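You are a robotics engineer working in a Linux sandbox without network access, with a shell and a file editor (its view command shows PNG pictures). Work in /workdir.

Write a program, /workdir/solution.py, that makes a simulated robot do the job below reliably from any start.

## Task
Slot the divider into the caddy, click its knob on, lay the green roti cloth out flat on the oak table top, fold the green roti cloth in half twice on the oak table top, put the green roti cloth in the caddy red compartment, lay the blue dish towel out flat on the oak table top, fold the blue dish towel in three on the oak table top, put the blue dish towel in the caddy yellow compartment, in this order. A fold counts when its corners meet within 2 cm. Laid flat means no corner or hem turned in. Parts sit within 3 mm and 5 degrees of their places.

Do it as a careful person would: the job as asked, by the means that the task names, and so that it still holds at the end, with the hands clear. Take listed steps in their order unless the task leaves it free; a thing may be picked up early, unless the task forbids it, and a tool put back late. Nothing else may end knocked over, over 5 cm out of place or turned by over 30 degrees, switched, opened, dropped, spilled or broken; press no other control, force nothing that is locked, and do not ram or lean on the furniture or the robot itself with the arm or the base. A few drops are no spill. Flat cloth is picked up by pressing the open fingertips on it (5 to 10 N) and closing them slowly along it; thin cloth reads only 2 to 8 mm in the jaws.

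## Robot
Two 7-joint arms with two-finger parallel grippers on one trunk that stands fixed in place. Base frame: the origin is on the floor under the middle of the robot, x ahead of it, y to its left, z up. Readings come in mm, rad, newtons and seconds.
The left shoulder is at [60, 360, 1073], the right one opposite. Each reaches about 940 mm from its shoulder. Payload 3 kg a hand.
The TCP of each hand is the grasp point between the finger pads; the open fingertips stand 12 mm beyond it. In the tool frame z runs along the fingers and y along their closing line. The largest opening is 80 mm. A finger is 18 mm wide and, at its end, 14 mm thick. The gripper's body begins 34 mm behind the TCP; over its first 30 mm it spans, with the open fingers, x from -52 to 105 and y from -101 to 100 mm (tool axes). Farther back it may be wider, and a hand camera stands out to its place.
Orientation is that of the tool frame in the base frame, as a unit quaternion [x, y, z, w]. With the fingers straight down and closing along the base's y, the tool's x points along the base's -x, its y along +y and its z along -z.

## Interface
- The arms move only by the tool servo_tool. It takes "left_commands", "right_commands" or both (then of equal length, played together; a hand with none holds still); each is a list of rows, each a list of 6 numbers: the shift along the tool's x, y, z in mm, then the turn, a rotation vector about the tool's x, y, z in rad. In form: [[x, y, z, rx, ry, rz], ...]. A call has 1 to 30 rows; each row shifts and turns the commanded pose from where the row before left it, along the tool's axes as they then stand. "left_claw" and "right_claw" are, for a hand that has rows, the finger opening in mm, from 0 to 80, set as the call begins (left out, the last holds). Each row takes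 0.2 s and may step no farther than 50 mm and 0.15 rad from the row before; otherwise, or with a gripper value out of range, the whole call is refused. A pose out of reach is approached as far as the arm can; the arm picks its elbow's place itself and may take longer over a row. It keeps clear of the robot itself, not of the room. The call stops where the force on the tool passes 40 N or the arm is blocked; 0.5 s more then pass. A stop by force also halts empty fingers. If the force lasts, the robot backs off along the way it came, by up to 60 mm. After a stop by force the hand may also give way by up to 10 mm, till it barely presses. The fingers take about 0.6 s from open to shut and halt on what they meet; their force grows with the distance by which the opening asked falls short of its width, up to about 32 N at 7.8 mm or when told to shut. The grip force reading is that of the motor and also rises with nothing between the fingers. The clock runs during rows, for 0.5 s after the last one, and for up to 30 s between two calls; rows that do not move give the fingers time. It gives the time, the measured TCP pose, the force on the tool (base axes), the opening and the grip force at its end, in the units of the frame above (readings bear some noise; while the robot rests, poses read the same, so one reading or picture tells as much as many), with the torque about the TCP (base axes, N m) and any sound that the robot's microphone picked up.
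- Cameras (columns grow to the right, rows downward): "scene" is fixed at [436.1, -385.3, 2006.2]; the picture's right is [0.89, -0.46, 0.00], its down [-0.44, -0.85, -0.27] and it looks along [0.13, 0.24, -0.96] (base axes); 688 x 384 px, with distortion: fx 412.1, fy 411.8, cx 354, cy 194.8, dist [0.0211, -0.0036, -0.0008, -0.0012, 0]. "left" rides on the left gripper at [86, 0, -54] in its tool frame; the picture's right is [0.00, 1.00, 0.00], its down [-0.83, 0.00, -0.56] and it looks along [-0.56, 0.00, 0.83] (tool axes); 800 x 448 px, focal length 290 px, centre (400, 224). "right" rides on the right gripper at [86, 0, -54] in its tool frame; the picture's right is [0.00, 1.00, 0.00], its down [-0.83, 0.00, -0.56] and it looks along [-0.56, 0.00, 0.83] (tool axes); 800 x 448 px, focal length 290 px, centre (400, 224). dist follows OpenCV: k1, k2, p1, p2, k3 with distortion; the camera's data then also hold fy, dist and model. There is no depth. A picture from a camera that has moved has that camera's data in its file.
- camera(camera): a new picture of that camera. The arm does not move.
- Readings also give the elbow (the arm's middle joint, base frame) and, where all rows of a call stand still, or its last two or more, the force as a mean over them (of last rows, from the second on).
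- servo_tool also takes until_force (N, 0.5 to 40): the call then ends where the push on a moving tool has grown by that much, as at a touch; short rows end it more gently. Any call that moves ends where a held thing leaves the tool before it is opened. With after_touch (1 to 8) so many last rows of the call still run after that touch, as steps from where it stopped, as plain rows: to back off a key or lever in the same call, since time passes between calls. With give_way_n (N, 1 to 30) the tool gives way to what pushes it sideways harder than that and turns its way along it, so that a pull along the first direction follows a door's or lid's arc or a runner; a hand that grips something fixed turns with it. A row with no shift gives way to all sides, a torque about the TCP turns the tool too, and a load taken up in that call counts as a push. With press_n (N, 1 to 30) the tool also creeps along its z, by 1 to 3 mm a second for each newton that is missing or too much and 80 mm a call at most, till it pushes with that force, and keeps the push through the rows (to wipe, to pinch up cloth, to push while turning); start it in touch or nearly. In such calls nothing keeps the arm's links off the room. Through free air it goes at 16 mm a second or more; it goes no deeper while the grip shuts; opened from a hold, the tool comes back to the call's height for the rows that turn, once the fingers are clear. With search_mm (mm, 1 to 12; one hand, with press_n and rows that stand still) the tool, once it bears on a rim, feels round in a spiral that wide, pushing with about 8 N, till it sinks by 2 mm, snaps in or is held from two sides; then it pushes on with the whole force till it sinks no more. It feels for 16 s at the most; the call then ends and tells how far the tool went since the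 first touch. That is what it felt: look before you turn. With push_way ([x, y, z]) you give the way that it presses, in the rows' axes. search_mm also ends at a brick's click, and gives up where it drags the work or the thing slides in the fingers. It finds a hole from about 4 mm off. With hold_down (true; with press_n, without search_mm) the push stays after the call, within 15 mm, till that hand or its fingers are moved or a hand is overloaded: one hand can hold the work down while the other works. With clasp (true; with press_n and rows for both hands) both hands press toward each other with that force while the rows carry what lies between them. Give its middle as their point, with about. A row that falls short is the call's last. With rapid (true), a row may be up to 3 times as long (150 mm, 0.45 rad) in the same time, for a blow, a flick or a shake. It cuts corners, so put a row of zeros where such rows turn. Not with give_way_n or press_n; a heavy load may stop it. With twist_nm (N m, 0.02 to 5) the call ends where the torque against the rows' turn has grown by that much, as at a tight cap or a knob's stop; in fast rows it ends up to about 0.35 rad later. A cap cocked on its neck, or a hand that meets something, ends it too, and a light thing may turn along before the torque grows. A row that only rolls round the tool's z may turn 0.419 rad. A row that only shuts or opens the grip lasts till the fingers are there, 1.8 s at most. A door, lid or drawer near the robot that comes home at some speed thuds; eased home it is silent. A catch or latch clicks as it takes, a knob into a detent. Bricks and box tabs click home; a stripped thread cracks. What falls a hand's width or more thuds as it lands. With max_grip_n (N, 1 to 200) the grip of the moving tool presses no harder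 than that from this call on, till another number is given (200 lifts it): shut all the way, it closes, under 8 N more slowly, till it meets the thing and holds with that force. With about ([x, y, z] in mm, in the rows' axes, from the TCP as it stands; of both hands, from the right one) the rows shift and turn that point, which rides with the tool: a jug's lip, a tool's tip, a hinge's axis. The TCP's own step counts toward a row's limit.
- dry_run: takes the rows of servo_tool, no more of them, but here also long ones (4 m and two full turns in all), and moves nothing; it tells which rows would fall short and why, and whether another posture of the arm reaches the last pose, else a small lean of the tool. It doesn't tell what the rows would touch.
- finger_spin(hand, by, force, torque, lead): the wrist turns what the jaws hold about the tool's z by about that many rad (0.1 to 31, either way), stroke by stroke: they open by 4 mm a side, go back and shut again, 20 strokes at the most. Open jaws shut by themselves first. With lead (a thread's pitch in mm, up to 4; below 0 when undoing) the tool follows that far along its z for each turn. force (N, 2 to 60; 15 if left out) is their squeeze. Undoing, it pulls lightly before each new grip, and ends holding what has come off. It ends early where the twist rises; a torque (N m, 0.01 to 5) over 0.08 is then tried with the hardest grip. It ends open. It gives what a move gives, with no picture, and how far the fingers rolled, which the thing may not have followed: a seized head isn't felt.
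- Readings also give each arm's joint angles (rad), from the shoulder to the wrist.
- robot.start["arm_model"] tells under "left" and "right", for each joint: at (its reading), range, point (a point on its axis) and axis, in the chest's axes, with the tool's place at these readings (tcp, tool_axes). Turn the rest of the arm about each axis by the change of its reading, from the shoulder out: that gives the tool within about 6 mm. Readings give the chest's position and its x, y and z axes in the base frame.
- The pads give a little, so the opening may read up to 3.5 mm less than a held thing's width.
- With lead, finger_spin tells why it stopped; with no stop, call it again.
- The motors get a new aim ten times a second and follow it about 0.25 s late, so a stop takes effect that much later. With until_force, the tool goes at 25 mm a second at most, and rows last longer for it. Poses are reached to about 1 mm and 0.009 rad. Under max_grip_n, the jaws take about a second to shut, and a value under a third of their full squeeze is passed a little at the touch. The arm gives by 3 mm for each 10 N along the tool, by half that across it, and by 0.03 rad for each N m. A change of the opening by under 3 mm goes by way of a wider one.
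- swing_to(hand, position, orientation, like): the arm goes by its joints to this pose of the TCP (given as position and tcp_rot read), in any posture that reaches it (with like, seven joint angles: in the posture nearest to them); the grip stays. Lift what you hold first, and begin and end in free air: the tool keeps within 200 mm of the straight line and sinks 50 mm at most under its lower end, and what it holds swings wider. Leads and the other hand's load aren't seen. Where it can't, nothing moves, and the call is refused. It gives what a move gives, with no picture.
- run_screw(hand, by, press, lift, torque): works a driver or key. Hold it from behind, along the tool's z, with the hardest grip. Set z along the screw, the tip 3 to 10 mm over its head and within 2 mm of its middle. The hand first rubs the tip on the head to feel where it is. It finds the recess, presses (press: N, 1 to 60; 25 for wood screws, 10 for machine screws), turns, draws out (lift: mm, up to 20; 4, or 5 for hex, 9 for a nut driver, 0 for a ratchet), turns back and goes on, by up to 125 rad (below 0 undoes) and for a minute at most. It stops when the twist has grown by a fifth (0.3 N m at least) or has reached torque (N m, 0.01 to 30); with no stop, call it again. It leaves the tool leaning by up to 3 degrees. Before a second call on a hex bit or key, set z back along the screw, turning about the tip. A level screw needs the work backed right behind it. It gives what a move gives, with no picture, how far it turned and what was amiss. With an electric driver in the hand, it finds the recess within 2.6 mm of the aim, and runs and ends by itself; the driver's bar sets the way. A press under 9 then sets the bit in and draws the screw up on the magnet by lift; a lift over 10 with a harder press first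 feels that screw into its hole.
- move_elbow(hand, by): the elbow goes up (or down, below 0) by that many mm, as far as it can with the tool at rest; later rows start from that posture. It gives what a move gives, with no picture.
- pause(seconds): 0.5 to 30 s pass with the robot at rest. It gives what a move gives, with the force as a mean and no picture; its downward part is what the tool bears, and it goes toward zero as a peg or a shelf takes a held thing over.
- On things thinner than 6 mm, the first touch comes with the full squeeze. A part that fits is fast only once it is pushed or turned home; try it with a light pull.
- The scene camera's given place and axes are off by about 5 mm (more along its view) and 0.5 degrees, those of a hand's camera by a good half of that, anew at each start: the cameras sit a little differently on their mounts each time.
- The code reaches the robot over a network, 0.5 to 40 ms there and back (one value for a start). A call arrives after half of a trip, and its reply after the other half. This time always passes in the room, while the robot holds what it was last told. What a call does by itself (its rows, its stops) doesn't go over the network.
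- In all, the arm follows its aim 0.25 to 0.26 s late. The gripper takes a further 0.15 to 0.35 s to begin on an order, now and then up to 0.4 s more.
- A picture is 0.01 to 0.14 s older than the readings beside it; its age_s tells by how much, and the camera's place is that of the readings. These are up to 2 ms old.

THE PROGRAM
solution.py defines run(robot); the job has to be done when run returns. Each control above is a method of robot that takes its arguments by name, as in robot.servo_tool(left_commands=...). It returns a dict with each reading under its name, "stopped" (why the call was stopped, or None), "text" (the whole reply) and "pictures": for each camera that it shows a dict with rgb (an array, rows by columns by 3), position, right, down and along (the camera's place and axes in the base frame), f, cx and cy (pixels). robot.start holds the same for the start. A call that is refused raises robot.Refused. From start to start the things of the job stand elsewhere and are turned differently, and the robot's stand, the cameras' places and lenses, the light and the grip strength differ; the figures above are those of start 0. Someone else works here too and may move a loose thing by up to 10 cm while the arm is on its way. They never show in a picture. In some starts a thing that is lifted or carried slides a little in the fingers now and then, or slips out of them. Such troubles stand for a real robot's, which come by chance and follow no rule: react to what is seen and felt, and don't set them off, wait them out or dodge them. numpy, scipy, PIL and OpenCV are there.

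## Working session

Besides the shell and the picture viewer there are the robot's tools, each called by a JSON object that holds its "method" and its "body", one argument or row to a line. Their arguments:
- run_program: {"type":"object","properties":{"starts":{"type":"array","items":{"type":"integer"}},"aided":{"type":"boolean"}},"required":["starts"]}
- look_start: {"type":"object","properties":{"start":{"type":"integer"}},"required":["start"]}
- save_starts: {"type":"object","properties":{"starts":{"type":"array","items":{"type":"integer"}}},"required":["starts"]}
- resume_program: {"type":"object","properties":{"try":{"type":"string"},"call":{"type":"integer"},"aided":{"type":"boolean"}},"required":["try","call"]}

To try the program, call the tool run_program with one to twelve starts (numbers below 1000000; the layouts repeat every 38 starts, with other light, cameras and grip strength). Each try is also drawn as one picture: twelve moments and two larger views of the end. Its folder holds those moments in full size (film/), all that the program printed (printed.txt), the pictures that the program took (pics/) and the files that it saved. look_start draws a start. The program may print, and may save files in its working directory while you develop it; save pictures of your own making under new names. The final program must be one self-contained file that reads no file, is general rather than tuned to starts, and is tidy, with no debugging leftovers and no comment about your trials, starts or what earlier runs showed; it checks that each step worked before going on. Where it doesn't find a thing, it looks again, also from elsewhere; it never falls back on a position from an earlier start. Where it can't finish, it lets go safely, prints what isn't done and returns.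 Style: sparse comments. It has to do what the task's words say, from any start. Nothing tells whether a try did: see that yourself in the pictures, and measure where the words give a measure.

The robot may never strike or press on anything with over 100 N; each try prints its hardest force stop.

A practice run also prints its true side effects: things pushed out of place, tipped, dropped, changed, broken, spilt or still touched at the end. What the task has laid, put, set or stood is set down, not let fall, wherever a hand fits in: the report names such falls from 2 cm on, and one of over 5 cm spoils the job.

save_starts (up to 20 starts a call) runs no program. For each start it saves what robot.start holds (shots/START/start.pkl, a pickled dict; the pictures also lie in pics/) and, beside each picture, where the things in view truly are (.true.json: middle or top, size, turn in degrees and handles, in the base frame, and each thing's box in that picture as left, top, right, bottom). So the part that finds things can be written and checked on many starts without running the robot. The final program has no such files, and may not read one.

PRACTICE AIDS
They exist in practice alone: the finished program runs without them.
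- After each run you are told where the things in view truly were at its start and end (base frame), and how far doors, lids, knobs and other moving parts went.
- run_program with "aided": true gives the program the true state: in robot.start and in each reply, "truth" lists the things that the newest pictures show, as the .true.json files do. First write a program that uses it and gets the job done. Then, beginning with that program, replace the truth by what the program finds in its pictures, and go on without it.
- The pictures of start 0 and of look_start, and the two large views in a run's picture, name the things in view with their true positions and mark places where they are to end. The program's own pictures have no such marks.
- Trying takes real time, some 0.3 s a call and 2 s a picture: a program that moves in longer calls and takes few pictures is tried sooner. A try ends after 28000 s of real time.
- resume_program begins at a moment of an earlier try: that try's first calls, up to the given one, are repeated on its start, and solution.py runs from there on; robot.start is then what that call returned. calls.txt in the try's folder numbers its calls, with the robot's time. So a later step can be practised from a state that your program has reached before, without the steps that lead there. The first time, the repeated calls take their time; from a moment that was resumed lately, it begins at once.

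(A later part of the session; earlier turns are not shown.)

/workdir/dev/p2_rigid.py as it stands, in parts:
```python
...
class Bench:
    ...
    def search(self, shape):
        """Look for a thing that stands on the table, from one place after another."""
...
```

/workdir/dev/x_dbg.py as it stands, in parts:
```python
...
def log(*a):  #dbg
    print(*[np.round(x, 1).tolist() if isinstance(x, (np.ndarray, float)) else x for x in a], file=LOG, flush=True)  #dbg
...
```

View /workdir/view/a.png

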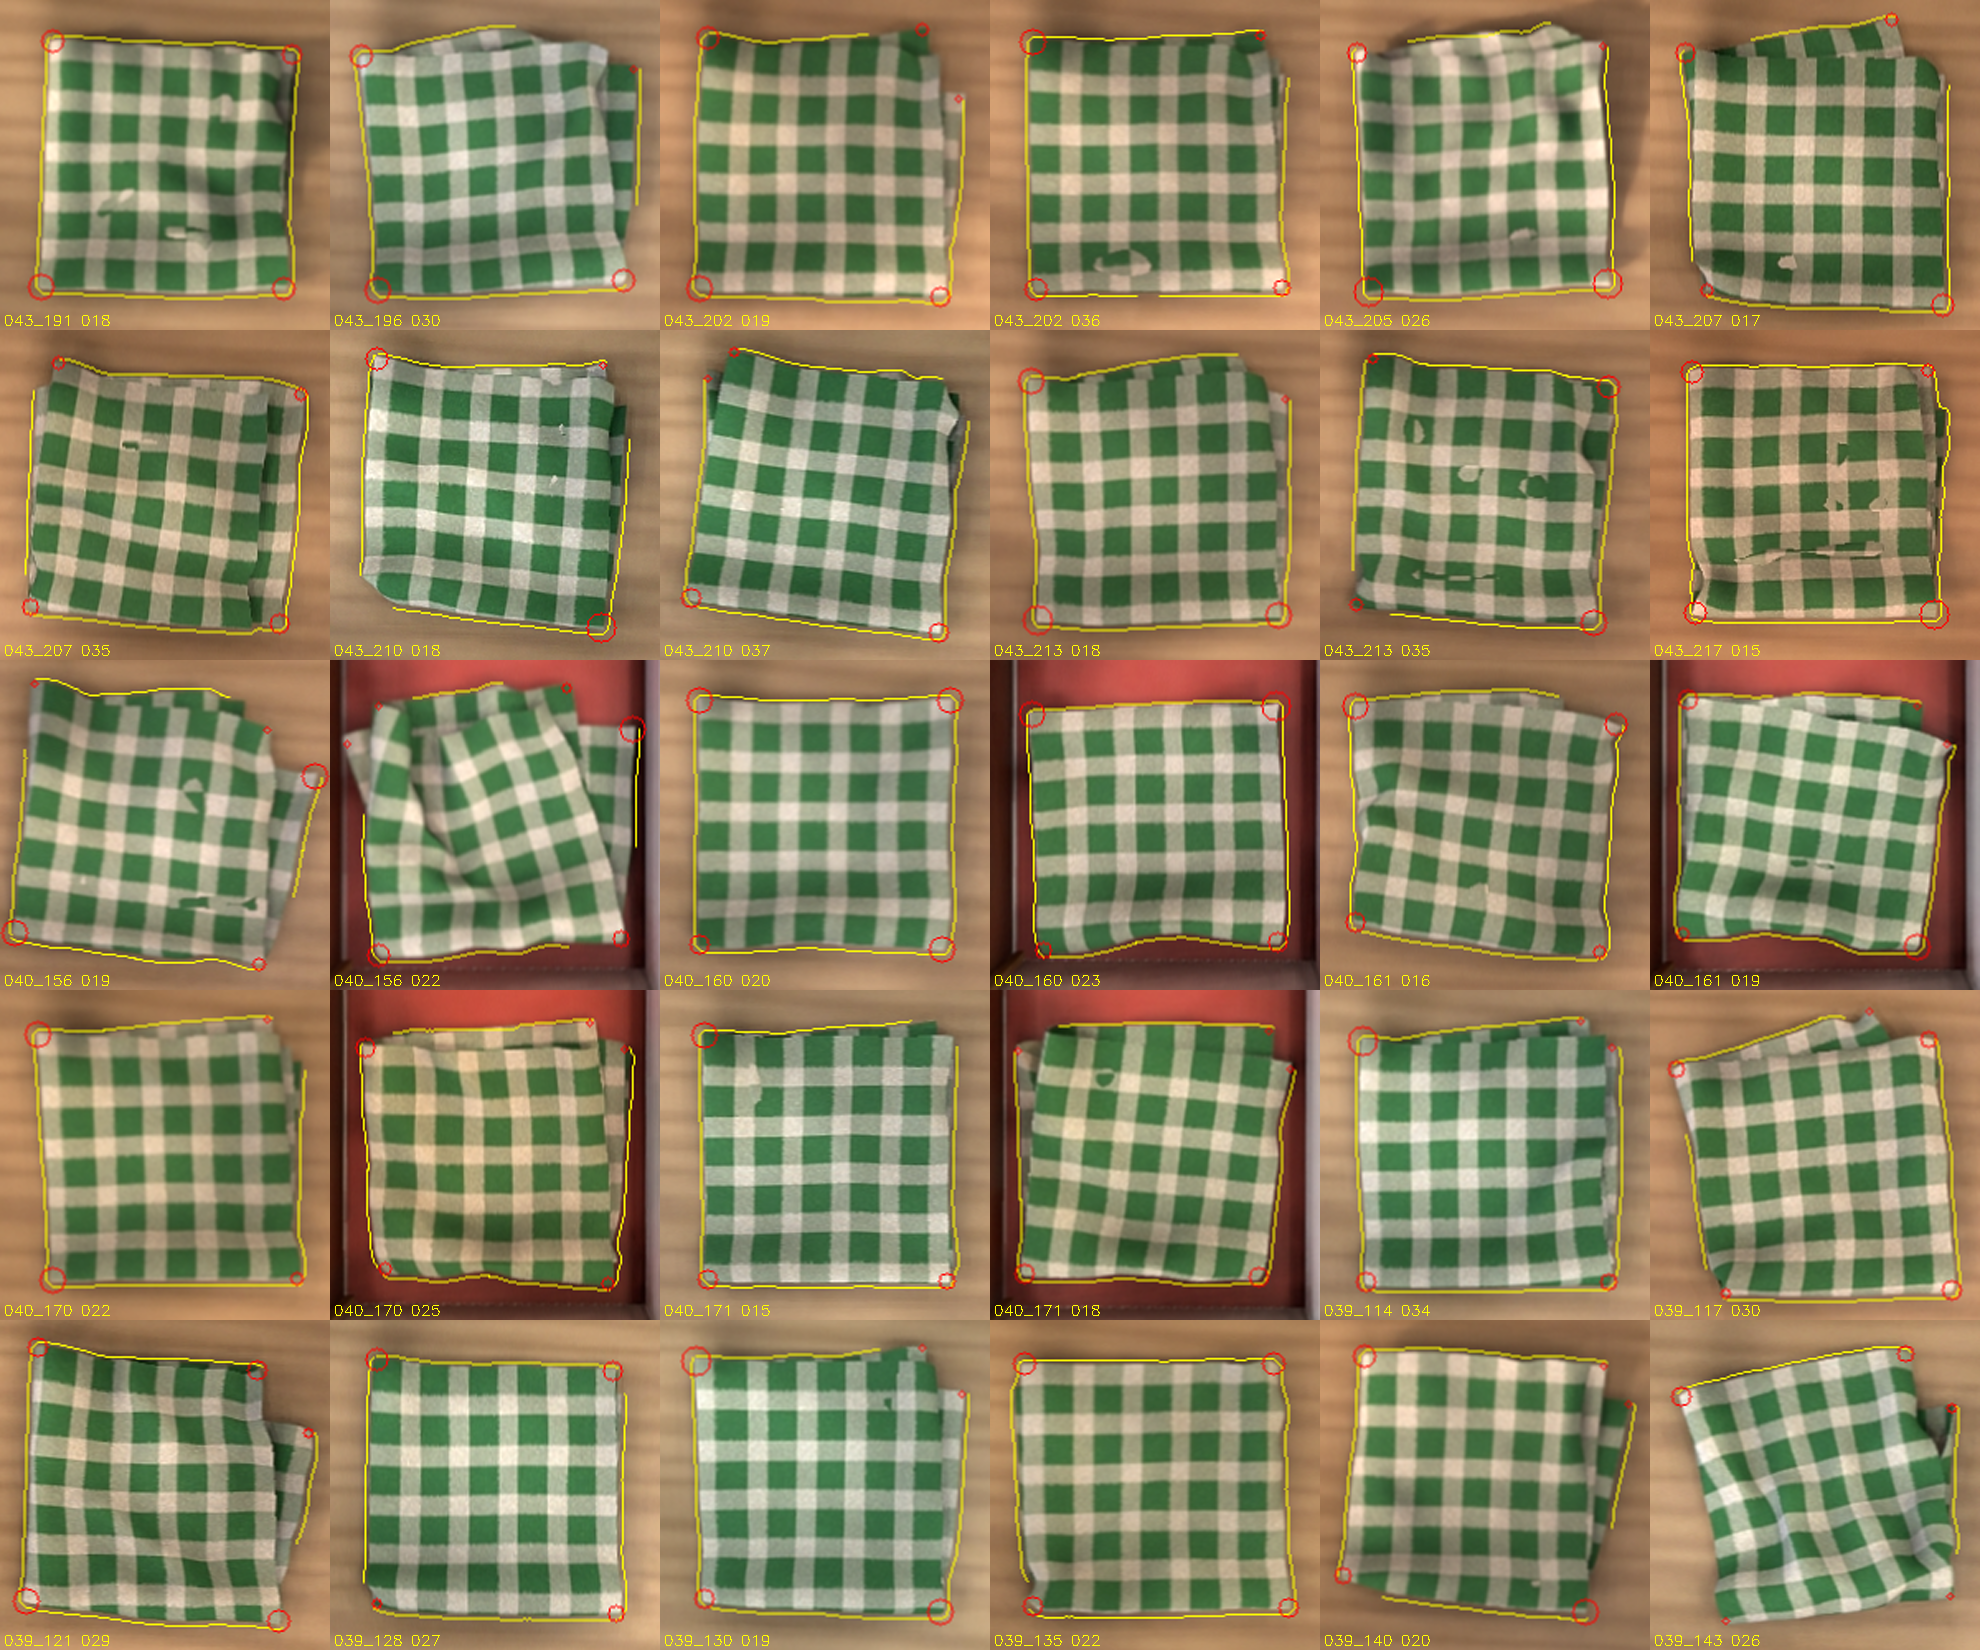

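```bash
cd /workdir; python - <<'E'
import glob,cv2,numpy as np
rows=[]
for d,c in (('202','020'),('207','018'),('213','019'),('210','019')):
    D='runs/043_start'+d
    q=sorted(glob.glob(D+'/c*_quarter.png'))[0]
    h=sorted(glob.glob(D+'/p*_hang_*.png'))[:2]
    n=int(h[0].split('/')[-1][1:4])
    js=[f for f in sorted(glob.glob(D+'/j*_r.png')) if int(f.split('/')[-1][1:4])<n][-1]
    z=lambda im:cv2.resize(im,(int(im.shape[1]*420/im.shape[0]),420),interpolation=cv2.INTER_CUBIC)
    row=[z(cv2.imread(js)[30:230]),z(cv2.imread(h[0])[90:310,330:470]),z(cv2.imread(h[1])[90:310,330:470]),z(cv2.imread(q)[20:200,260:540])]
    cv2.putText(row[0],d,(3,410),0,0.7,(0,255,255),2)
    rows.append(np.hstack(row))
cv2.imwrite('view/a.png',np.vstack(rows))
E
```

```text
(no output)
```

View /workdir/view/a.png

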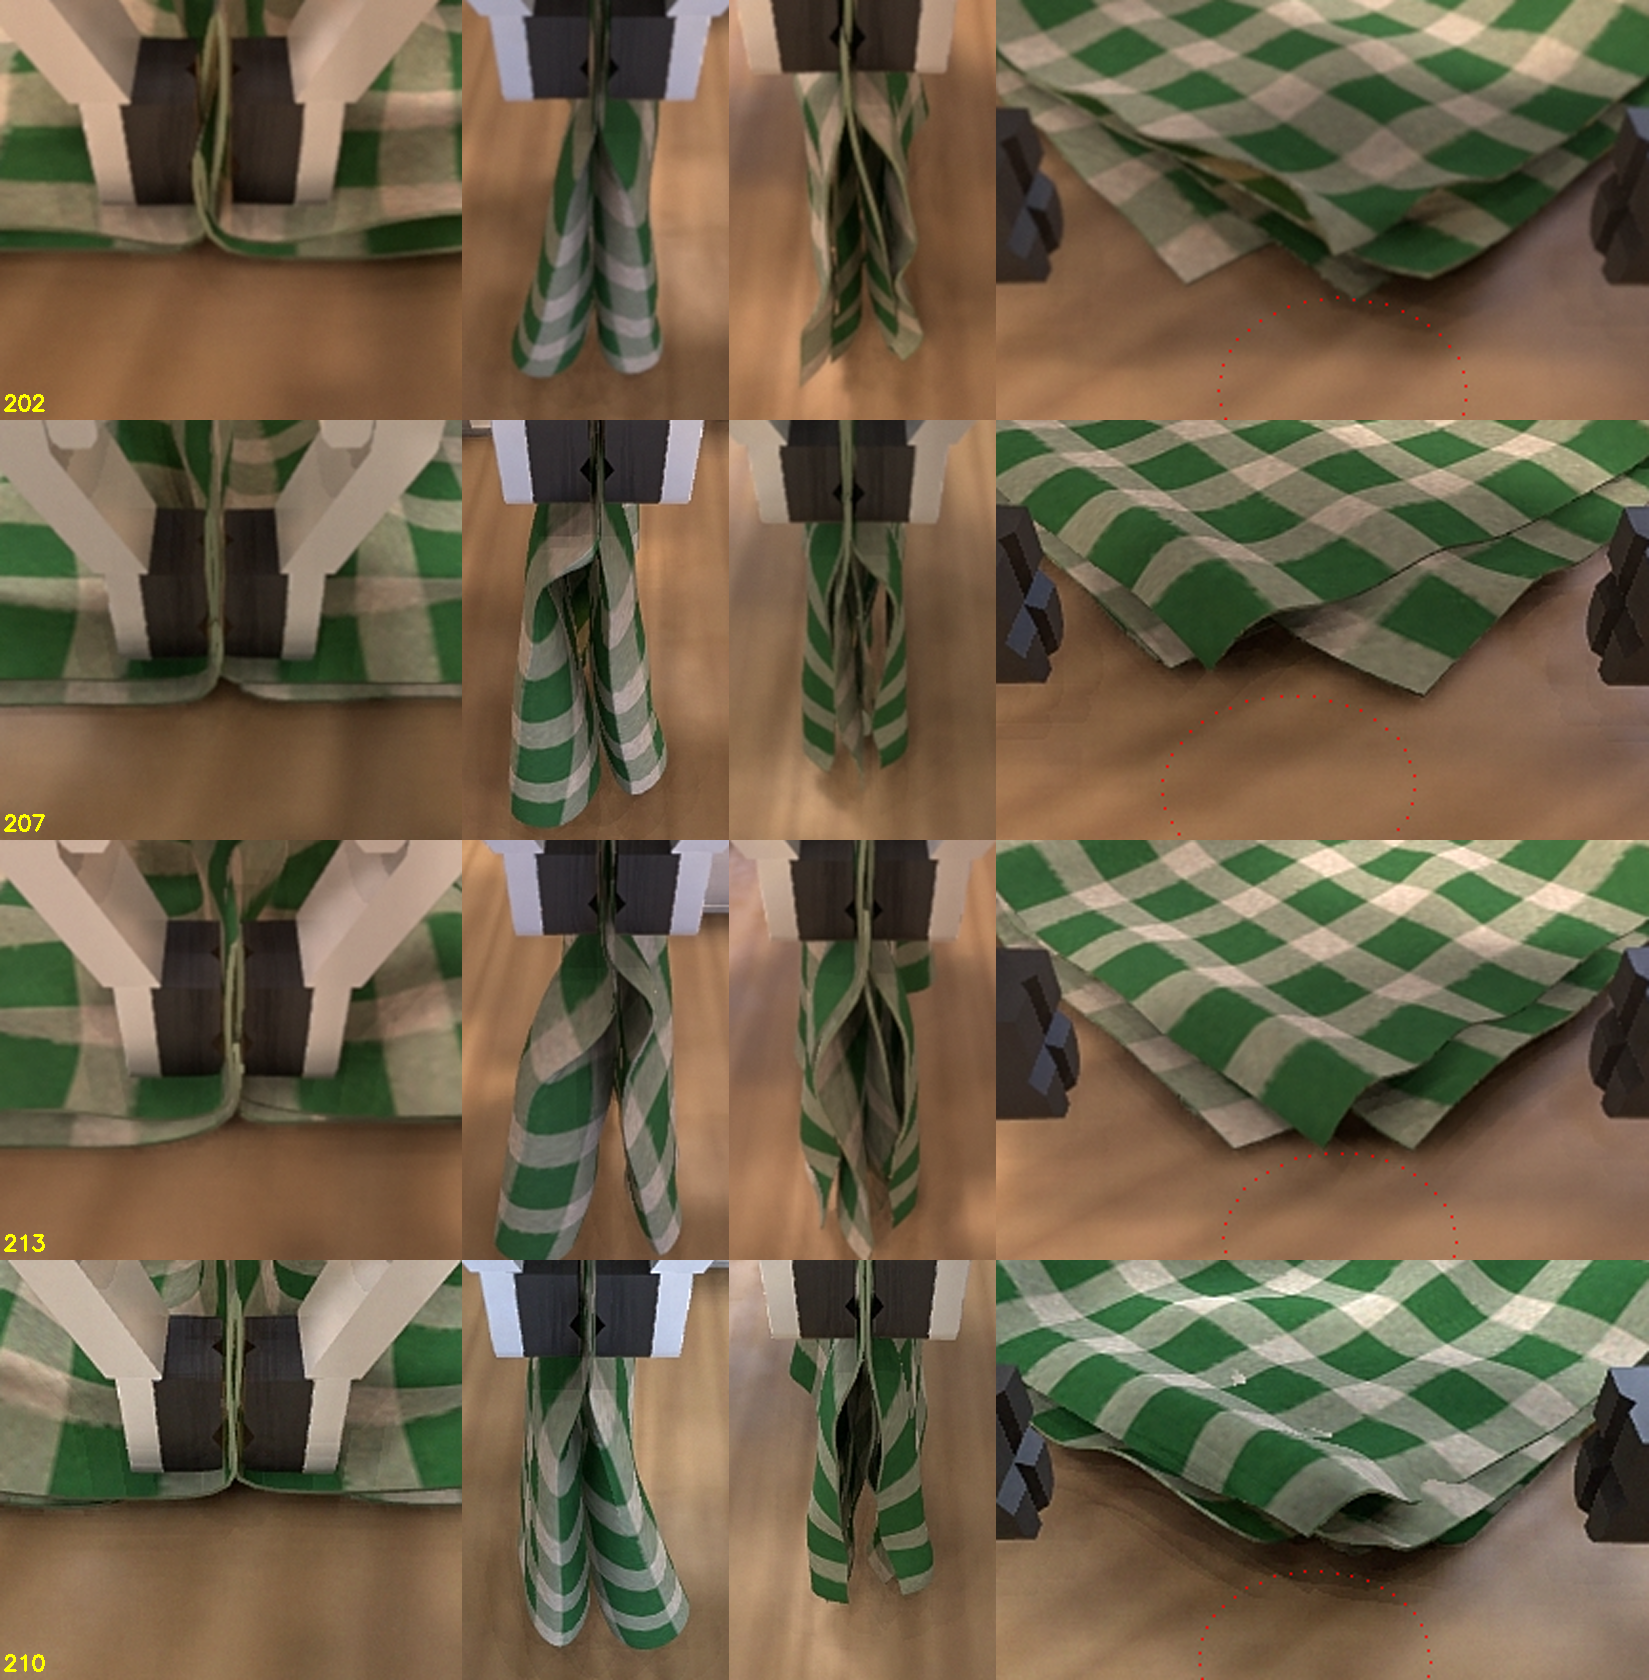

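```bash
cd /workdir
grep -v '^look' runs/043_start205/log.txt | head -60 | cut -c1-330
```

```text
find caddy 100.0 [484.6, -329.2, 728.0]
caddy [479.7, -327.7, 729.9] -0.0 93.4 [0.4, -3.7, -1.5, 0.2, 0.1, -0.1] [0.5, -3.7, -3.8, 0.0, 0.1, 0.1]
sighted
sighted
sighted
sighted
sighted
sighted
sighted
sighted
sighted
sighted
sighted
sighted
sighted
sighted (89, [710.6, -220.6, 760.4])
close [7108.3, -2216.0, 7604.4] 71.0
   mine near [710.8, -221.6, 760.4] 89.7
close [7107.1, -2220.4, 7604.4] 67.7
   mine near [710.7, -222.0, 760.4] 89.7
gripped t 34.4 [] ('l', [499.9, 441.2, 979.0], [0.3, -0.4, -0.8], 80.1, array([-0.442, -0.175,  0.26 ,  2.522,  0.065,  0.787, -1.129])) ('r', [710.8, -220.3, 775.4], [0.3, 0.5, -0.5], 7.6, array([ 0.271,  0.78 , -0.063,  1.719,  0.075,  0.644, -1.4  ]))
lifted t 35.6 [] ('l', [500.0, 441.2, 979.0], [-1.0, 0.2, 0.2], 80.1, array([-0.442, -0.175,  0.26 ,  2.522,  0.065,  0.787, -1.129])) ('r', [709.8, -222.6, 803.0], [0.7, -0.3, -0.6], 7.6, array([ 0.269,  0.721, -0.065,  1.742,  0.068,  0.681, -1.398]))
refit [4802.5, -3275.6, 7299.4] -0.0 54.1
in hand [1.1, 0.0, 163.9] moved [-16.4, 0.0, 14.3] [0.0, -4.7, -0.0] 69.3
   mine held [480.9, -320.3, 820.9] 0.2
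dipped t 47.7 [] ('l', [479.2, 11.5, 920.9], [0.5, 0.5, -0.2], 80.1, array([ 0.044,  0.19 ,  0.614,  2.374,  1.065,  0.44 , -1.887])) ('r', [478.9, -320.5, 813.4], [0.4, 0.4, -0.7], 7.6, array([ 0.447,  0.216, -0.3  ,  2.663,  0.246,  0.248, -0.082]))
level t 51.7 [] ('l', [479.2, 11.5, 920.9], [0.6, 0.0, -0.2], 80.1, array([ 0.044,  0.19 ,  0.614,  2.374,  1.065,  0.44 , -1.885])) ('r', [480.0, -320.5, 805.5], [0.3, 0.5, -0.6], 7.6, array([ 0.433,  0.248, -0.286,  2.634,  0.257,  0.284, -0.091]))
refit [4789.4, -3279.8, 7299.4] -0.2 61.7
in hand [2.8, 0.0, 163.5] moved [1.7, 0.0, -0.4] [0.0, 1.5, 0.0] 87.5
   mine held [479.6, -320.5, 789.2] -0.2
ends [-14.2, -14.7]
ended t 54.3 ["stopped in row 7 (right hand): the force on the tool changed by as much as was asked; the commanded pose now lies on the row's line, as far along as the tool got"] ('l', [479.2, 11.5, 920.9], [-0.3, -0.7, 0.4], 80.1, array([ 0.044,  0.19 ,  0.614,  2.374,  1.065,  0.44 , -1.887])) ('r', [480.0, -320.3, 775.5], [-1
down t 54.3 ["stopped in row 7 (right hand): the force on the tool changed by as much as was asked; the commanded pose now lies on the row's line, as far along as the tool got"] ('l', [479.2, 11.5, 920.9], [-0.3, -0.7, 0.4], 80.1, array([ 0.044,  0.19 ,  0.614,  2.374,  1.065,  0.44 , -1.887])) ('r', [480.0, -320.3, 775.5], [-1.
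refit [4787.9, -3278.5, 7299.4] -0.5 64.6
sits [0.0, 0.0, -0.6] 1.6 69.3
   mine seated [479.7, -319.7, 760.4] -0.0
sighted (97, [837.7, -25.7, 742.4])
close [8382.8, -249.4, 7424.4] 100.0
   mine near [838.3, -24.9, 742.4] 11.6
close [8482.2, -212.3, 7424.4] 8.3
   mine near [848.2, -21.2, 742.4] 9.0
sighted
sighted (100, [861.2, 68.6, 742.4])
close [8612.7, 699.0, 7424.4] 100.0
   mine near [861.3, 69.9, 742.4] 9.6
close [8611.2, 700.9, 7424.4] 100.0
   mine near [861.1, 70.1, 742.4] 11.2
ended t 94.2 ['right hand out of reach, approached as far as the arm can: row 2 (row 2: the arm is stretched; short by 4.0 mm and 0.0 rad)'] ('l', [499.8, 439.6, 981.8], [-0.9, -0.3, -0.1], 80.1, array([-0.407, -0.178,  0.229,  2.517,  0.058,  0.801, -1.121])) ('r', [846.6, 62.7, 768.4], [0.0, -0.1, -0.1], 48.2, array([ 0.414,  
ended t 95.3 ['right hand out of reach, approached as far as the arm can: row 1 (row 1: the arm is stretched; short by 4.0 mm and 0.0 rad)'] ('l', [499.7, 439.6, 981.9], [-0.2, -0.1, -0.2], 80.1, array([-0.407, -0.178,  0.229,  2.517,  0.058,  0.801, -1.121])) ('r', [846.8, 62.8, 768.2], [0.3, -1.1, 0.1], 48.2, array([ 0.442,  1
gripped t 96.9 [] ('l', [499.7, 439.5, 981.9], [-0.1, 0.3, -0.2], 80.1, array([-0.407, -0.178,  0.229,  2.517,  0.058,  0.801, -1.121])) ('r', [846.8, 62.8, 768.3], [-0.7, -0.6, -0.3], 0.0, array([ 0.442,  1.628,  0.145,  0.478, -0.26 ,  0.243, -3.03 ]))
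sighted
sighted (100, [860.8, 67.9, 742.4])
close [8614.5, 701.6, 7424.4] 100.0
   mine near [861.5, 70.2, 742.4] 14.1
close [8611.6, 700.4, 7424.4] 100.0
   mine near [861.2, 70.0, 742.4] 15.0
ended t 120.8 ['right hand out of reach, approached as far as the arm can: row 2 (row 2: the arm is stretched; short by 5.0 mm and 0.0 rad)'] ('l', [499.7, 439.8, 981.8], [0.7, -0.3, 0.1], 80.1, array([-0.405, -0.178,  0.227,  2.517,  0.056,  0.801, -1.121])) ('r', [846.5, 62.1, 766.1], [0.5, 1.1, -0.2], 48.1, array([ 0.485,  1.
ended t 121.5 ['right hand out of reach, approached as far as the arm can: row 1 (row 1: the arm is stretched; short by 4.0 mm and 0.0 rad)'] ('l', [499.8, 439.6, 981.8], [0.9, 0.0, 1.2], 80.1, array([-0.405, -0.178,  0.227,  2.517,  0.056,  0.801, -1.121])) ('r', [846.7, 61.7, 765.5], [0.0, 0.1, 0.2], 48.1, array([ 0.489,  1.62
gripped t 123.1 [] ('l', [499.7, 439.5, 981.9], [-0.2, -0.4, -0.2], 80.1, array([-0.405, -0.178,  0.227,  2.517,  0.056,  0.801, -1.121])) ('r', [846.6, 61.7, 765.5], [0.0, 0.6, -0.4], 0.1, array([ 0.489,  1.625,  0.007,  0.485, -0.044,  0.236, -3.1  ]))
sighted
```

```bash
cd /workdir; grep -v '^look' runs/043_start191/log.txt | head -48 | cut -c1-300
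```

```text
find caddy 92.6 [532.0, -378.5, 726.8]
caddy [530.0, -377.6, 729.9] -0.6 88.4 [-0.2, -0.8, 1.3, -0.0, -0.1, 0.1] [1.1, -1.5, -3.7, -0.1, 0.0, -0.1]
sighted
sighted
sighted
sighted
sighted
sighted
sighted (91, [833.1, -291.6, 760.4])
close [8333.9, -2922.9, 7603.8] 72.6
   mine near [833.4, -292.3, 760.4] 85.3
close [8335.3, -2908.2, 7603.8] 74.2
   mine near [833.5, -290.8, 760.4] 85.3
gripped t 21.6 [] ('l', [501.0, 440.2, 980.7], [0.5, -0.2, 0.5], 79.9, array([-0.595, -0.183,  0.417,  2.517,  0.101,  0.794, -1.157])) ('r', [834.4, -290.6, 775.8], [0.1, 0.6, -0.4], 7.9, array([ 0.176,  1.169, -0.157,  0.983,  0.182,  1.004, -1.478]))
lifted t 22.9 [] ('l', [501.1, 440.1, 980.7], [0.2, 0.2, 0.6], 79.9, array([-0.595, -0.183,  0.417,  2.517,  0.101,  0.794, -1.157])) ('r', [833.4, -290.0, 803.8], [-0.3, -0.1, 0.0], 5.0, array([ 0.185,  1.103, -0.162,  1.031,  0.173,  1.014, -1.466]))
ended t 28.7 ['stops so far: 1, the hardest at 40 N', 'stopped in row 1 (right hand): the force on the tool passed its limit at 40 N (the readings are from after the stop); the commanded pose is now the measured one'] ('l', [530.4, -39.6, 920.2], [0.6, -0.5, 0.6], 79.9, array([-0.126,  0.449,  0.813
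refit [5298.8, -3777.3, 7298.8] -0.9 50.2
in hand [2.3, 0.0, 205.2] moved [-1.5, 0.0, 51.0] [0.0, -95.9, -0.0] 25.3
   mine held [529.8, -369.0, 826.3] 0.2
dipped t 35.4 ['stops so far: 1, the hardest at 40 N'] ('l', [530.3, -39.5, 920.2], [0.7, 0.4, 0.3], 79.9, array([-0.124,  0.449,  0.813,  2.185,  0.609,  0.335, -1.543])) ('r', [533.2, -368.5, 822.3], [-0.5, 0.4, 12.0], 5.1, array([ 0.525,  0.349, -0.508,  2.391,  0.319,  0.585, -0.257]))
ended t 39.5 ['stops so far: 1, the hardest at 40 N', "stopped in row 17 (right hand): the force on the tool changed by as much as was asked; the commanded pose now lies on the row's line, as far along as the tool got"] ('l', [530.5, -39.5, 920.2], [-0.5, 0.2, 1.0], 79.9, array([-0.126,  0.449,  0.8
level t 39.5 ['stops so far: 1, the hardest at 40 N', "stopped in row 17 (right hand): the force on the tool changed by as much as was asked; the commanded pose now lies on the row's line, as far along as the tool got"] ('l', [530.5, -39.5, 920.2], [-0.5, 0.2, 1.0], 79.9, array([-0.126,  0.449,  0.8
refit [5292.0, -3782.1, 7298.8] -1.0 67.0
in hand [-114.5, 0.0, 391.7] moved [-116.9, 0.0, 186.5] [0.0, -72.0, 0.0] 86.4
   mine held [540.3, -368.5, 781.9] -0.2
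ends [-40.8, -2.5]
refit [5291.9, -3781.4, 7298.8] -0.7 57.4
in hand [-115.2, 0.0, 381.8] moved [-0.7, 0.0, -9.9] [0.0, 9.3, 0.0] 58.0
   mine held [528.9, -369.6, 822.9] -0.2
dipped t 46.8 ['stops so far: 1, the hardest at 40 N'] ('l', [530.5, -39.6, 920.1], [0.0, -0.5, -0.3], 79.9, array([-0.124,  0.449,  0.813,  2.185,  0.609,  0.335, -1.543])) ('r', [526.4, -369.8, 836.1], [-0.3, -0.2, -0.6], 5.1, array([ 0.52 ,  0.333, -0.522,  2.339,  0.244,  0.759, -0.201]))
level t 50.7 ['stops so far: 1, the hardest at 40 N'] ('l', [530.5, -39.7, 920.1], [0.4, -1.0, 0.6], 79.9, array([-0.124,  0.449,  0.813,  2.185,  0.607,  0.335, -1.541])) ('r', [528.7, -370.1, 827.7], [-0.8, 0.2, -0.6], 5.1, array([ 0.501,  0.377, -0.506,  2.299,  0.26 ,  0.799, -0.213]))
refit [5294.0, -3783.2, 7298.8] -0.3 67.8
in hand [-151.8, 0.0, 407.6] moved [-36.6, 0.0, 25.8] [-0.0, 100.4, -0.0] 71.6
   mine held [532.6, -369.8, 784.4] -0.0
ends [5.8, -44.2]
refit [5290.3, -3783.5, 7298.8] -0.9 57.4
in hand [-74.2, 0.0, 400.5] moved [77.6, 0.0, -7.1] [-0.0, 4.3, 0.0] 58.0
   mine held [522.6, -369.4, 823.4] -0.0
dipped t 58.5 ['stops so far: 1, the hardest at 40 N'] ('l', [530.6, -39.6, 920.0], [-0.7, 0.9, 0.2], 79.9, array([-0.126,  0.449,  0.813,  2.185,  0.607,  0.335, -1.543])) ('r', [524.2, -368.7, 837.2], [2.1, 0.3, 0.5], 5.1, array([ 0.513,  0.258, -0.496,  2.482,  0.284,  0.492, -0.236]))
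level t 62.4 ['stops so far: 1, the hardest at 40 N'] ('l', [530.4, -39.6, 920.1], [-0.1, -0.3, 0.0], 79.9, array([-0.124,  0.449,  0.813,  2.185,  0.607,  0.335, -1.541])) ('r', [525.8, -369.1, 827.4], [-0.3, 0.8, -0.8], 5.1, array([ 0.539,  0.311, -0.52 ,  2.44 ,  0.321,  0.545, -0.262]))
refit [5292.2, -3780.7, 7298.8] -1.1 67.2
in hand [-91.0, 0.0, 413.0] moved [-16.8, -0.0, 12.6] [0.0, -8.1, 0.0] 67.0
   mine held [531.1, -368.6, 785.5] 0.2
ends [-19.8, -16.5]
ended t 64.7 ['stops so far: 1, the hardest at 40 N', "stopped in row 6 (right hand): the force on the tool changed by as much as was asked; the commanded pose now lies on the row's line, as far along as the tool got"] ('l', [530.6, -39.6, 920.0], [0.2, -0.1, -0.7], 79.9, array([-0.126,  0.449,  0.8
down t 64.7 ['stops so far: 1, the hardest at 40 N', "stopped in row 6 (right hand): the force on the tool changed by as much as was asked; the commanded pose now lies on the row's line, as far along as the tool got"] ('l', [530.6, -39.6, 920.0], [0.2, -0.1, -0.7], 79.9, array([-0.126,  0.449,  0.81
ended t 65.6 ['stops so far: 1, the hardest at 40 N', "stopped in row 1 (right hand): the force on the tool changed by as much as was asked; the commanded pose now lies on the row's line, as far along as the tool got"] ('l', [530.5, -39.7, 920.1], [0.7, 0.1, 0.1], 79.9, array([-0.126,  0.449,  0.813
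refit [5285.8, -3783.9, 7298.8] -0.9 70.5
```

```bash
cd /workdir; grep -v '^look' runs/043_start191/log.txt | sed -n 49,56p | cut -c1-200; python - <<'E'
import glob,re
for f in sorted(glob.glob('runs/0[1-4]*/log.txt')):
    t=open(f).read()
    if 'gripped' not in t: continue
    out=[]
    for l in t.split('\n'):
        if l.startswith(('gripped','lifted')):
            m=re.search(r"\('r', \[([^\]]*)\], \[[^\]]*\], ([\d.]+)",l); out.append(l[0]+m.group(2))
        elif l.startswith('in hand'):
            m=re.search(r'moved \[([^\]]*)\] \[([^\]]*)\]',l)
            if m:
                v=[float(x) for x in m.group(1).split(',')]; r=[float(x) for x in m.group(2).split(',')]; out.append('(%d,%d,%d°)'%(v[0]/10,v[2]/10,r[1]/10))
    print(f.split('/')[1].replace('start',''),' '.join(out[:11]))
E
```

```text
sits [0.0, 0.0, 29.8] -3.6 48.3
   mine seated [528.6, -370.4, 763.4] -0.1
sighted
sighted
sighted
sighted
sighted
sighted (97, [762.3, 2.0, 742.4])
015_38 g7.6 l7.6 (0,0,0°) (0,0,0°) g8.0 l8.0 (0,0,0°) (5,1,-3°) (0,0,0°) (5,1,-4°) (1,-11,5°)
015_41 g7.6 l7.6 (1,0,0°) (0,0,0°) (-1,0,0°) (0,0,-2°) (0,0,0°) (0,0,0°) (0,0,0°) (0,0,0°)
015_44 g7.9 l7.9 (0,0,0°) (7,0,4°) (0,1,0°) (0,-1,0°) g7.8 l7.8 (0,0,0°) (0,0,4°) (0,0,0°)
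015_57 g7.5 l7.4 (0,0,0°) (0,-1,-1°) (0,0,0°) (0,0,0°) g7.6 l7.6 (0,0,0°) (0,0,0°) g7.7
016_47 g7.9 l7.8 (-2,2,0°) (-1,-1,0°) g24.1 l24.1 (-1,0,0°)
016_48 g7.9 l7.9 (0,0,0°) (0,0,0°) g24.5 l24.5 (-1,0,5°)
016_56 g7.8 l7.8 (0,1,0°) (0,-1,0°) g24.1 l24.1 (0,1,3°)
016_60 g7.7 l7.7 (0,0,0°) (0,0,0°) g24.3 l24.3 (1,1,22°)
016_64 g7.7 l7.7 (-4,2,0°) (-1,-2,-6°)
016_69 g7.9 l7.8 (0,0,0°) (-1,-2,0°) g24.4 l24.4 (-1,0,-4°)
017_11 g7.7 l7.7 (0,1,0°) (0,0,0°) g23.9 l23.9 (0,0,0°)
017_60 g7.7 l7.7 (0,2,0°) (0,-1,0°) g24.0 l24.0 (0,0,0°)
017_64 g7.8 l7.8 (0,1,0°) (0,-1,0°) g0.1 g24.2 l24.2 (0,0,0°)
017_69 g7.7 l7.6 (-1,-3,-1°) (-1,-1,-1°) g24.3 l24.3 (-1,1,-4°) (1,0,2°)
017_7 g7.5 l7.5 (-2,1,0°) (0,0,0°) g23.6 l23.6 (0,2,0°)
018_11 g8.1 l8.1 (0,1,0°) (0,0,0°) g24.2 l24.2 (0,0,0°)
018_18 g7.7 l7.7 (-2,3,0°) (0,-3,-5°) (-1,2,0°) (0,-3,-6°) (-2,3,0°) (0,-3,-6°) (-2,2,0°) (1,-3,-3°) (-2,1,0°)
018_26 g7.9 l7.9 (-1,1,0°) (0,-1,0°) g24.1 l24.1 (0,1,1°)
018_28 g7.8 l7.8 (-3,0,0°) (0,0,0°) g24.3 l24.3 (-1,1,0°)
018_29 g7.5 l7.4
018_3 g7.7 l7.6 (-1,0,0°) (0,0,0°) g23.8 l23.8 (-3,1,26°) (1,0,0°) (3,0,-21°)
018_4 g7.5 l7.5 (-1,2,0°) (0,-1,0°) g24.3 l24.3 (-3,2,0°) (0,0,0°) (0,0,0°)
018_9 g7.5 l8.0 (-3,2,0°) (0,-1,0°) g23.7 l23.7 (-1,1,0°)
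019_18 g7.8 l7.8 (-3,2,0°) (-1,-2,0°) g24.1 l24.1 (1,0,0°)
019_19 g7.9 l7.6 (-2,0,0°) (0,-2,0°) g23.6 l23.6 (0,1,0°)
019_24 g7.7 l7.7 (1,1,0°) (0,0,0°) g24.3 l24.3 (-1,1,0°)
019_25 g7.8 l7.8 (-2,2,0°) (0,-1,0°) g24.0 l24.0 (0,1,0°)
019_29 g7.5 l7.5
019_31 g7.8 l7.7 (-3,-1,0°) (0,-2,0°) g24.2 l24.2 (0,1,0°)
019_58 g7.8 l7.8 (-5,0,0°) (0,-1,0°) g24.0 l24.0 (-1,1,0°) (0,0,0°)
019_9 g7.9 l7.9 (-3,1,0°) (0,0,0°) g23.5 l23.5 (0,1,0°)
038_103 g7.9 l7.9 (-2,1,0°) (0,0,0°) g23.8 l23.8 (0,1,0°)
038_109 g7.7 l7.7 (-2,1,0°) (0,0,0°) g24.5 l24.5 (-1,1,0°)
038_111 g7.4 l7.4 (-2,0,0°) (0,0,0°) g23.9 l23.9 (-1,2,1°)
038_88 g7.7 l7.7 (0,2,0°) (0,-1,0°) g24.2 l24.2 (0,1,1°)
038_90 g8.0 l8.0 (0,2,0°) (0,-1,0°)
038_92 g7.7 l7.7 (2,2,0°) (-1,-1,0°) g0.0
038_93 g7.8 l7.8 (-2,1,0°) (0,-1,0°) g24.3 l24.3 (0,1,0°) (0,0,0°)
038_99 g7.7 l7.7 (0,1,0°) (0,0,0°) g23.7 l23.7 (0,1,0°)
039_114 g7.6 l7.6 (0,2,0°) (0,-1,0°) g24.3 l24.3 (0,0,-1°)
039_117 g7.9 l7.9 (0,1,0°) (0,0,0°) g24.4 l24.2 (-1,1,1°)
039_121 g7.7 l7.7 (0,2,0°) (0,-1,0°) g23.9 l23.9 (0,1,0°) (0,0,0°) (0,0,0°) (0,0,0°) (0,0,1°)
039_128 g7.8 l7.8 (0,2,0°) (0,-2,-1°) g24.2 l24.2 (-1,1,0°)
039_130 g7.8 l7.8 (-1,0,0°) (0,0,0°) g24.3 l24.3 (0,1,0°)
039_135 g7.8 l7.8 (-2,2,0°) (0,-2,0°) g24.0 l24.0 (-1,1,1°)
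039_140 g7.7 l7.7 (0,1,0°) (-1,-2,0°) g24.3 l24.3 (0,0,0°)
039_143 g7.7 l7.4 (-2,-5,0°) (0,0,0°) g23.8 l23.8 (-1,0,0°)
040_153 g7.8 l7.8 (0,2,0°) (0,-1,0°) g24.1 l24.1 (0,1,0°)
040_156 g8.0 l8.1 (0,2,0°) (-1,-3,0°) g24.4 l24.4 (-2,0,1°)
040_160 g7.8 l7.8 (0,3,0°) (0,-2,0°) g24.2 l24.2 (0,1,0°)
040_161 g7.6 l7.6 (-1,3,0°) (0,-2,0°) g23.6 l23.6 (0,1,0°)
040_170 g7.8 l7.8 (0,2,0°) (0,-1,0°) g24.3 l24.3 (0,1,0°)
040_171 g7.8 l7.8 (-2,0,0°) (0,-1,0°) g24.1 l24.1 (-1,1,0°)
040_176 g7.6 l7.6 (0,1,0°) (0,-1,0°) g24.5 l24.5 (0,1,0°)
040_177 g7.6 l7.6
043_191 g7.9 l5.0 (0,5,-9°) (-11,18,-7°) (0,0,0°) (-3,2,10°) (7,0,0°) (-1,1,0°) g24.4 l24.4 (0,0,0°)
043_196 g7.8 l7.8 (2,1,0°) (0,-1,-1°) g24.0 l24.0 (1,1,0°)
043_202 g7.9 l7.9 (0,1,0°) (0,-2,0°) g24.2 l24.2 (-1,1,0°)
043_205 g7.6 l7.6 (-1,1,0°) (0,0,0°) g0.0 g0.1 g0.0
043_207 g7.5 l7.5 (-1,2,0°) (0,-1,0°) g23.8 l23.8 (0,1,0°)
043_210 g7.9 l7.9 (1,1,0°) (0,0,0°) g24.4 l24.4 (0,0,0°)
043_213 g7.7 l7.7 (-2,2,0°) (0,-1,0°) g24.2 l24.2 (0,1,0°)
043_217 g7.5 l7.5 (-1,1,0°) (0,-1,-1°) g23.9 l23.9 (0,0,0°)
```

```bash
cd /workdir; cat runs/038_start92/printed.txt | head -c 300; echo; grep -v '^look' runs/038_start92/log.txt | sed -n '/^sits/,$p' | head -20 | cut -c1-420; echo ------; cat runs/039_start117/printed.txt | head -c 200; echo; grep -v '^look' runs/039_start117/log.txt | sed -n '/^sits/,$p' | head -14 | cut -c1-420; echo -----; cat runs/038_start90/printed.txt | head -c 300; echo; grep -v '^look' runs/038_start90/log.txt | sed -n '/^ends/,$p' | head -8 | cut -c1-520
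```

```text
AGAIN Not done (stopped in row 1 (right hand): the force on the tool passed its limit at 40 N (the readings are from after the stop); the commanded pose is now the measured one): click the knob on; lay the roti cloth flat; fold the roti cloth; put the roti cloth into the red compartment; lay the tow
sits [0.0, 0.0, -9.2] 3.9 79.0
   mine seated [479.1, -322.7, 759.6] -0.1
close [6702.1, -829.4, 7424.7] 81.2
   mine near [670.2, -82.9, 742.5] 11.4
close [6694.2, -813.2, 7424.7] 83.8
   mine near [669.4, -81.3, 742.5] 12.8
gripped t 52.4 [] ('l', [495.4, 437.2, 975.8], [0.0, 0.4, 0.8], 80.0, array([-0.459, -0.183,  0.284,  2.539,  0.08 ,  0.778, -1.141])) ('r', [669.0, -81.5, 751.7], [-0.2, -0.5, 0.4], 0.0, array([ 0.698,  0.873, -0.291,  1.67 ,  0.372,  0.651, -0.227]))
sighted
sighted (97, [582.8, -89.8, 742.5])
close [5820.7, -884.0, 7424.7] 82.6
   mine near [582.1, -88.4, 742.5] 3.4
close [5823.1, -881.5, 7424.7] 80.5
   mine near [582.3, -88.1, 742.5] 2.8
ended t 62.3 ['stops so far: 1, the hardest at 40 N', 'stopped in row 1 (right hand): the force on the tool passed its limit at 40 N (the readings are from after the stop); the commanded pose is now the measured one'] ('l', [495.4, 437.1, 975.9], [-0.8, 0.1, 0.0], 80.0, array([-0.459, -0.183,  0.284,  2.539,  0.079,  0.778, -1.141])) ('r', [581.6, -91.8, 791.4], [0.2, 0.0, 0.0], 58.6, array([ 0.81 ,  0.606, -0.321,  
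------
AGAIN rigid t97 relax onel onel onel | 30 skew | 48 hem | 82 d22 s3 hem | 82 d3 s9 hem | 81 d11 s18 hem relax | 81 d18 s5 hem relax | 83 d8 s4 w 2.2 2.4 (12 3 L271 o-22,-23 s-6) (12 5 L270 o-20,-20 s-
sits [0.0, 0.0, -12.7] -2.4 81.2
   mine seated [579.6, -369.8, 759.0] 0.1
close [8902.9, -2326.8, 7422.5] 100.0
   mine near [890.3, -232.7, 742.2] 12.7
close [8902.9, -2326.8, 7422.5] 0.0
   mine near [890.3, -232.7, 742.2] 12.7
sighted (100, [936.6, -186.0, 742.2])
close [9357.2, -1856.3, 7422.5] 100.0
   mine near [935.7, -185.6, 742.2] -0.8
close [9352.8, -1867.0, 7422.5] 100.0
   mine near [935.3, -186.7, 742.2] -0.5
ended t 73.7 ['right hand out of reach, approached as far as the arm can: row 4 (row 4: joint 2 at its end (1 is at the shoulder); short by 6.0 mm and 0.0 rad)', 'the right forearm leant on something, up to 12 N'] ('l', [502.0, 440.0, 983.2], [1.3, 0.0, 0.2], 80.2, array([-0.653, -0.187,  0.475,  2.505,  0.12 ,  0.812, -1.168])) ('r', [930.8, -189.3, 755.3], [1.0, 0.9, 1.4], 48.0, array([ 0.028,  1.709,  0.569,  0.42
gripped t 76.7 [] ('l', [502.0, 440.1, 983.1], [0.3, 0.9, -0.2], 80.2, array([-0.653, -0.187,  0.475,  2.505,  0.12 ,  0.812, -1.168])) ('r', [931.2, -187.1, 753.2], [0.1, 0.6, 3.0], 24.4, array([ 0.173,  1.653,  0.063,  0.469, -0.112,  0.22 , -3.094]))
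lifted t 77.8 [] ('l', [502.2, 440.0, 983.1], [-1.0, 0.0, -0.5], 80.2, array([-0.653, -0.187,  0.475,  2.505,  0.12 ,  0.812, -1.168])) ('r', [913.3, -190.6, 771.1], [-0.4, -0.2, -1.2], 24.2, array([ 0.141,  1.361,  0.052,  0.967, -0.271,  0.016, -2.936]))
-----
AGAIN Not done (it is not standing anywhere in sight): slot the divider; click the knob on; lay the roti cloth flat; fold the roti cloth; put the roti cloth into the red compartment; lay the towel flat; fold the towel; put the towel into the yellow compartment

ends [-12.8, -11.3]
ended t 40.9 ["stopped in row 7 (right hand): the force on the tool changed by as much as was asked; the commanded pose now lies on the row's line, as far along as the tool got"] ('l', [479.4, 10.7, 920.2], [-1.5, 0.7, 0.7], 80.1, array([ 0.012,  0.197,  0.648,  2.372,  1.052,  0.431, -1.876])) ('r', [479.4, -318.9, 774.9], [0.0, -0.5, 0.5], 8.0, array([ 0.579,  0.374, -0.372,  2.583,  0.548,  0.265, -0.311]))
down t 40.9 ["stopped in row 7 (right hand): the force on the tool changed by as much as was asked; the commanded pose now lies on the row's line, as far along as the tool got"] ('l', [479.4, 10.7, 920.2], [-1.5, 0.7, 0.7], 80.1, array([ 0.012,  0.197,  0.648,  2.372,  1.052,  0.431, -1.876])) ('r', [479.4, -318.9, 774.9], [0.0, -0.5, 0.5], 8.0, array([ 0.579,  0.374, -0.372,  2.583,  0.548,  0.265, -0.311]))
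refit [4795.4, -3263.1, 7299.4] 1.9 78.1
sits [0.0, 0.0, -29.4] 0.8 52.3
   mine seated [479.9, -319.2, 757.5] 0.1
sighted
sighted
```

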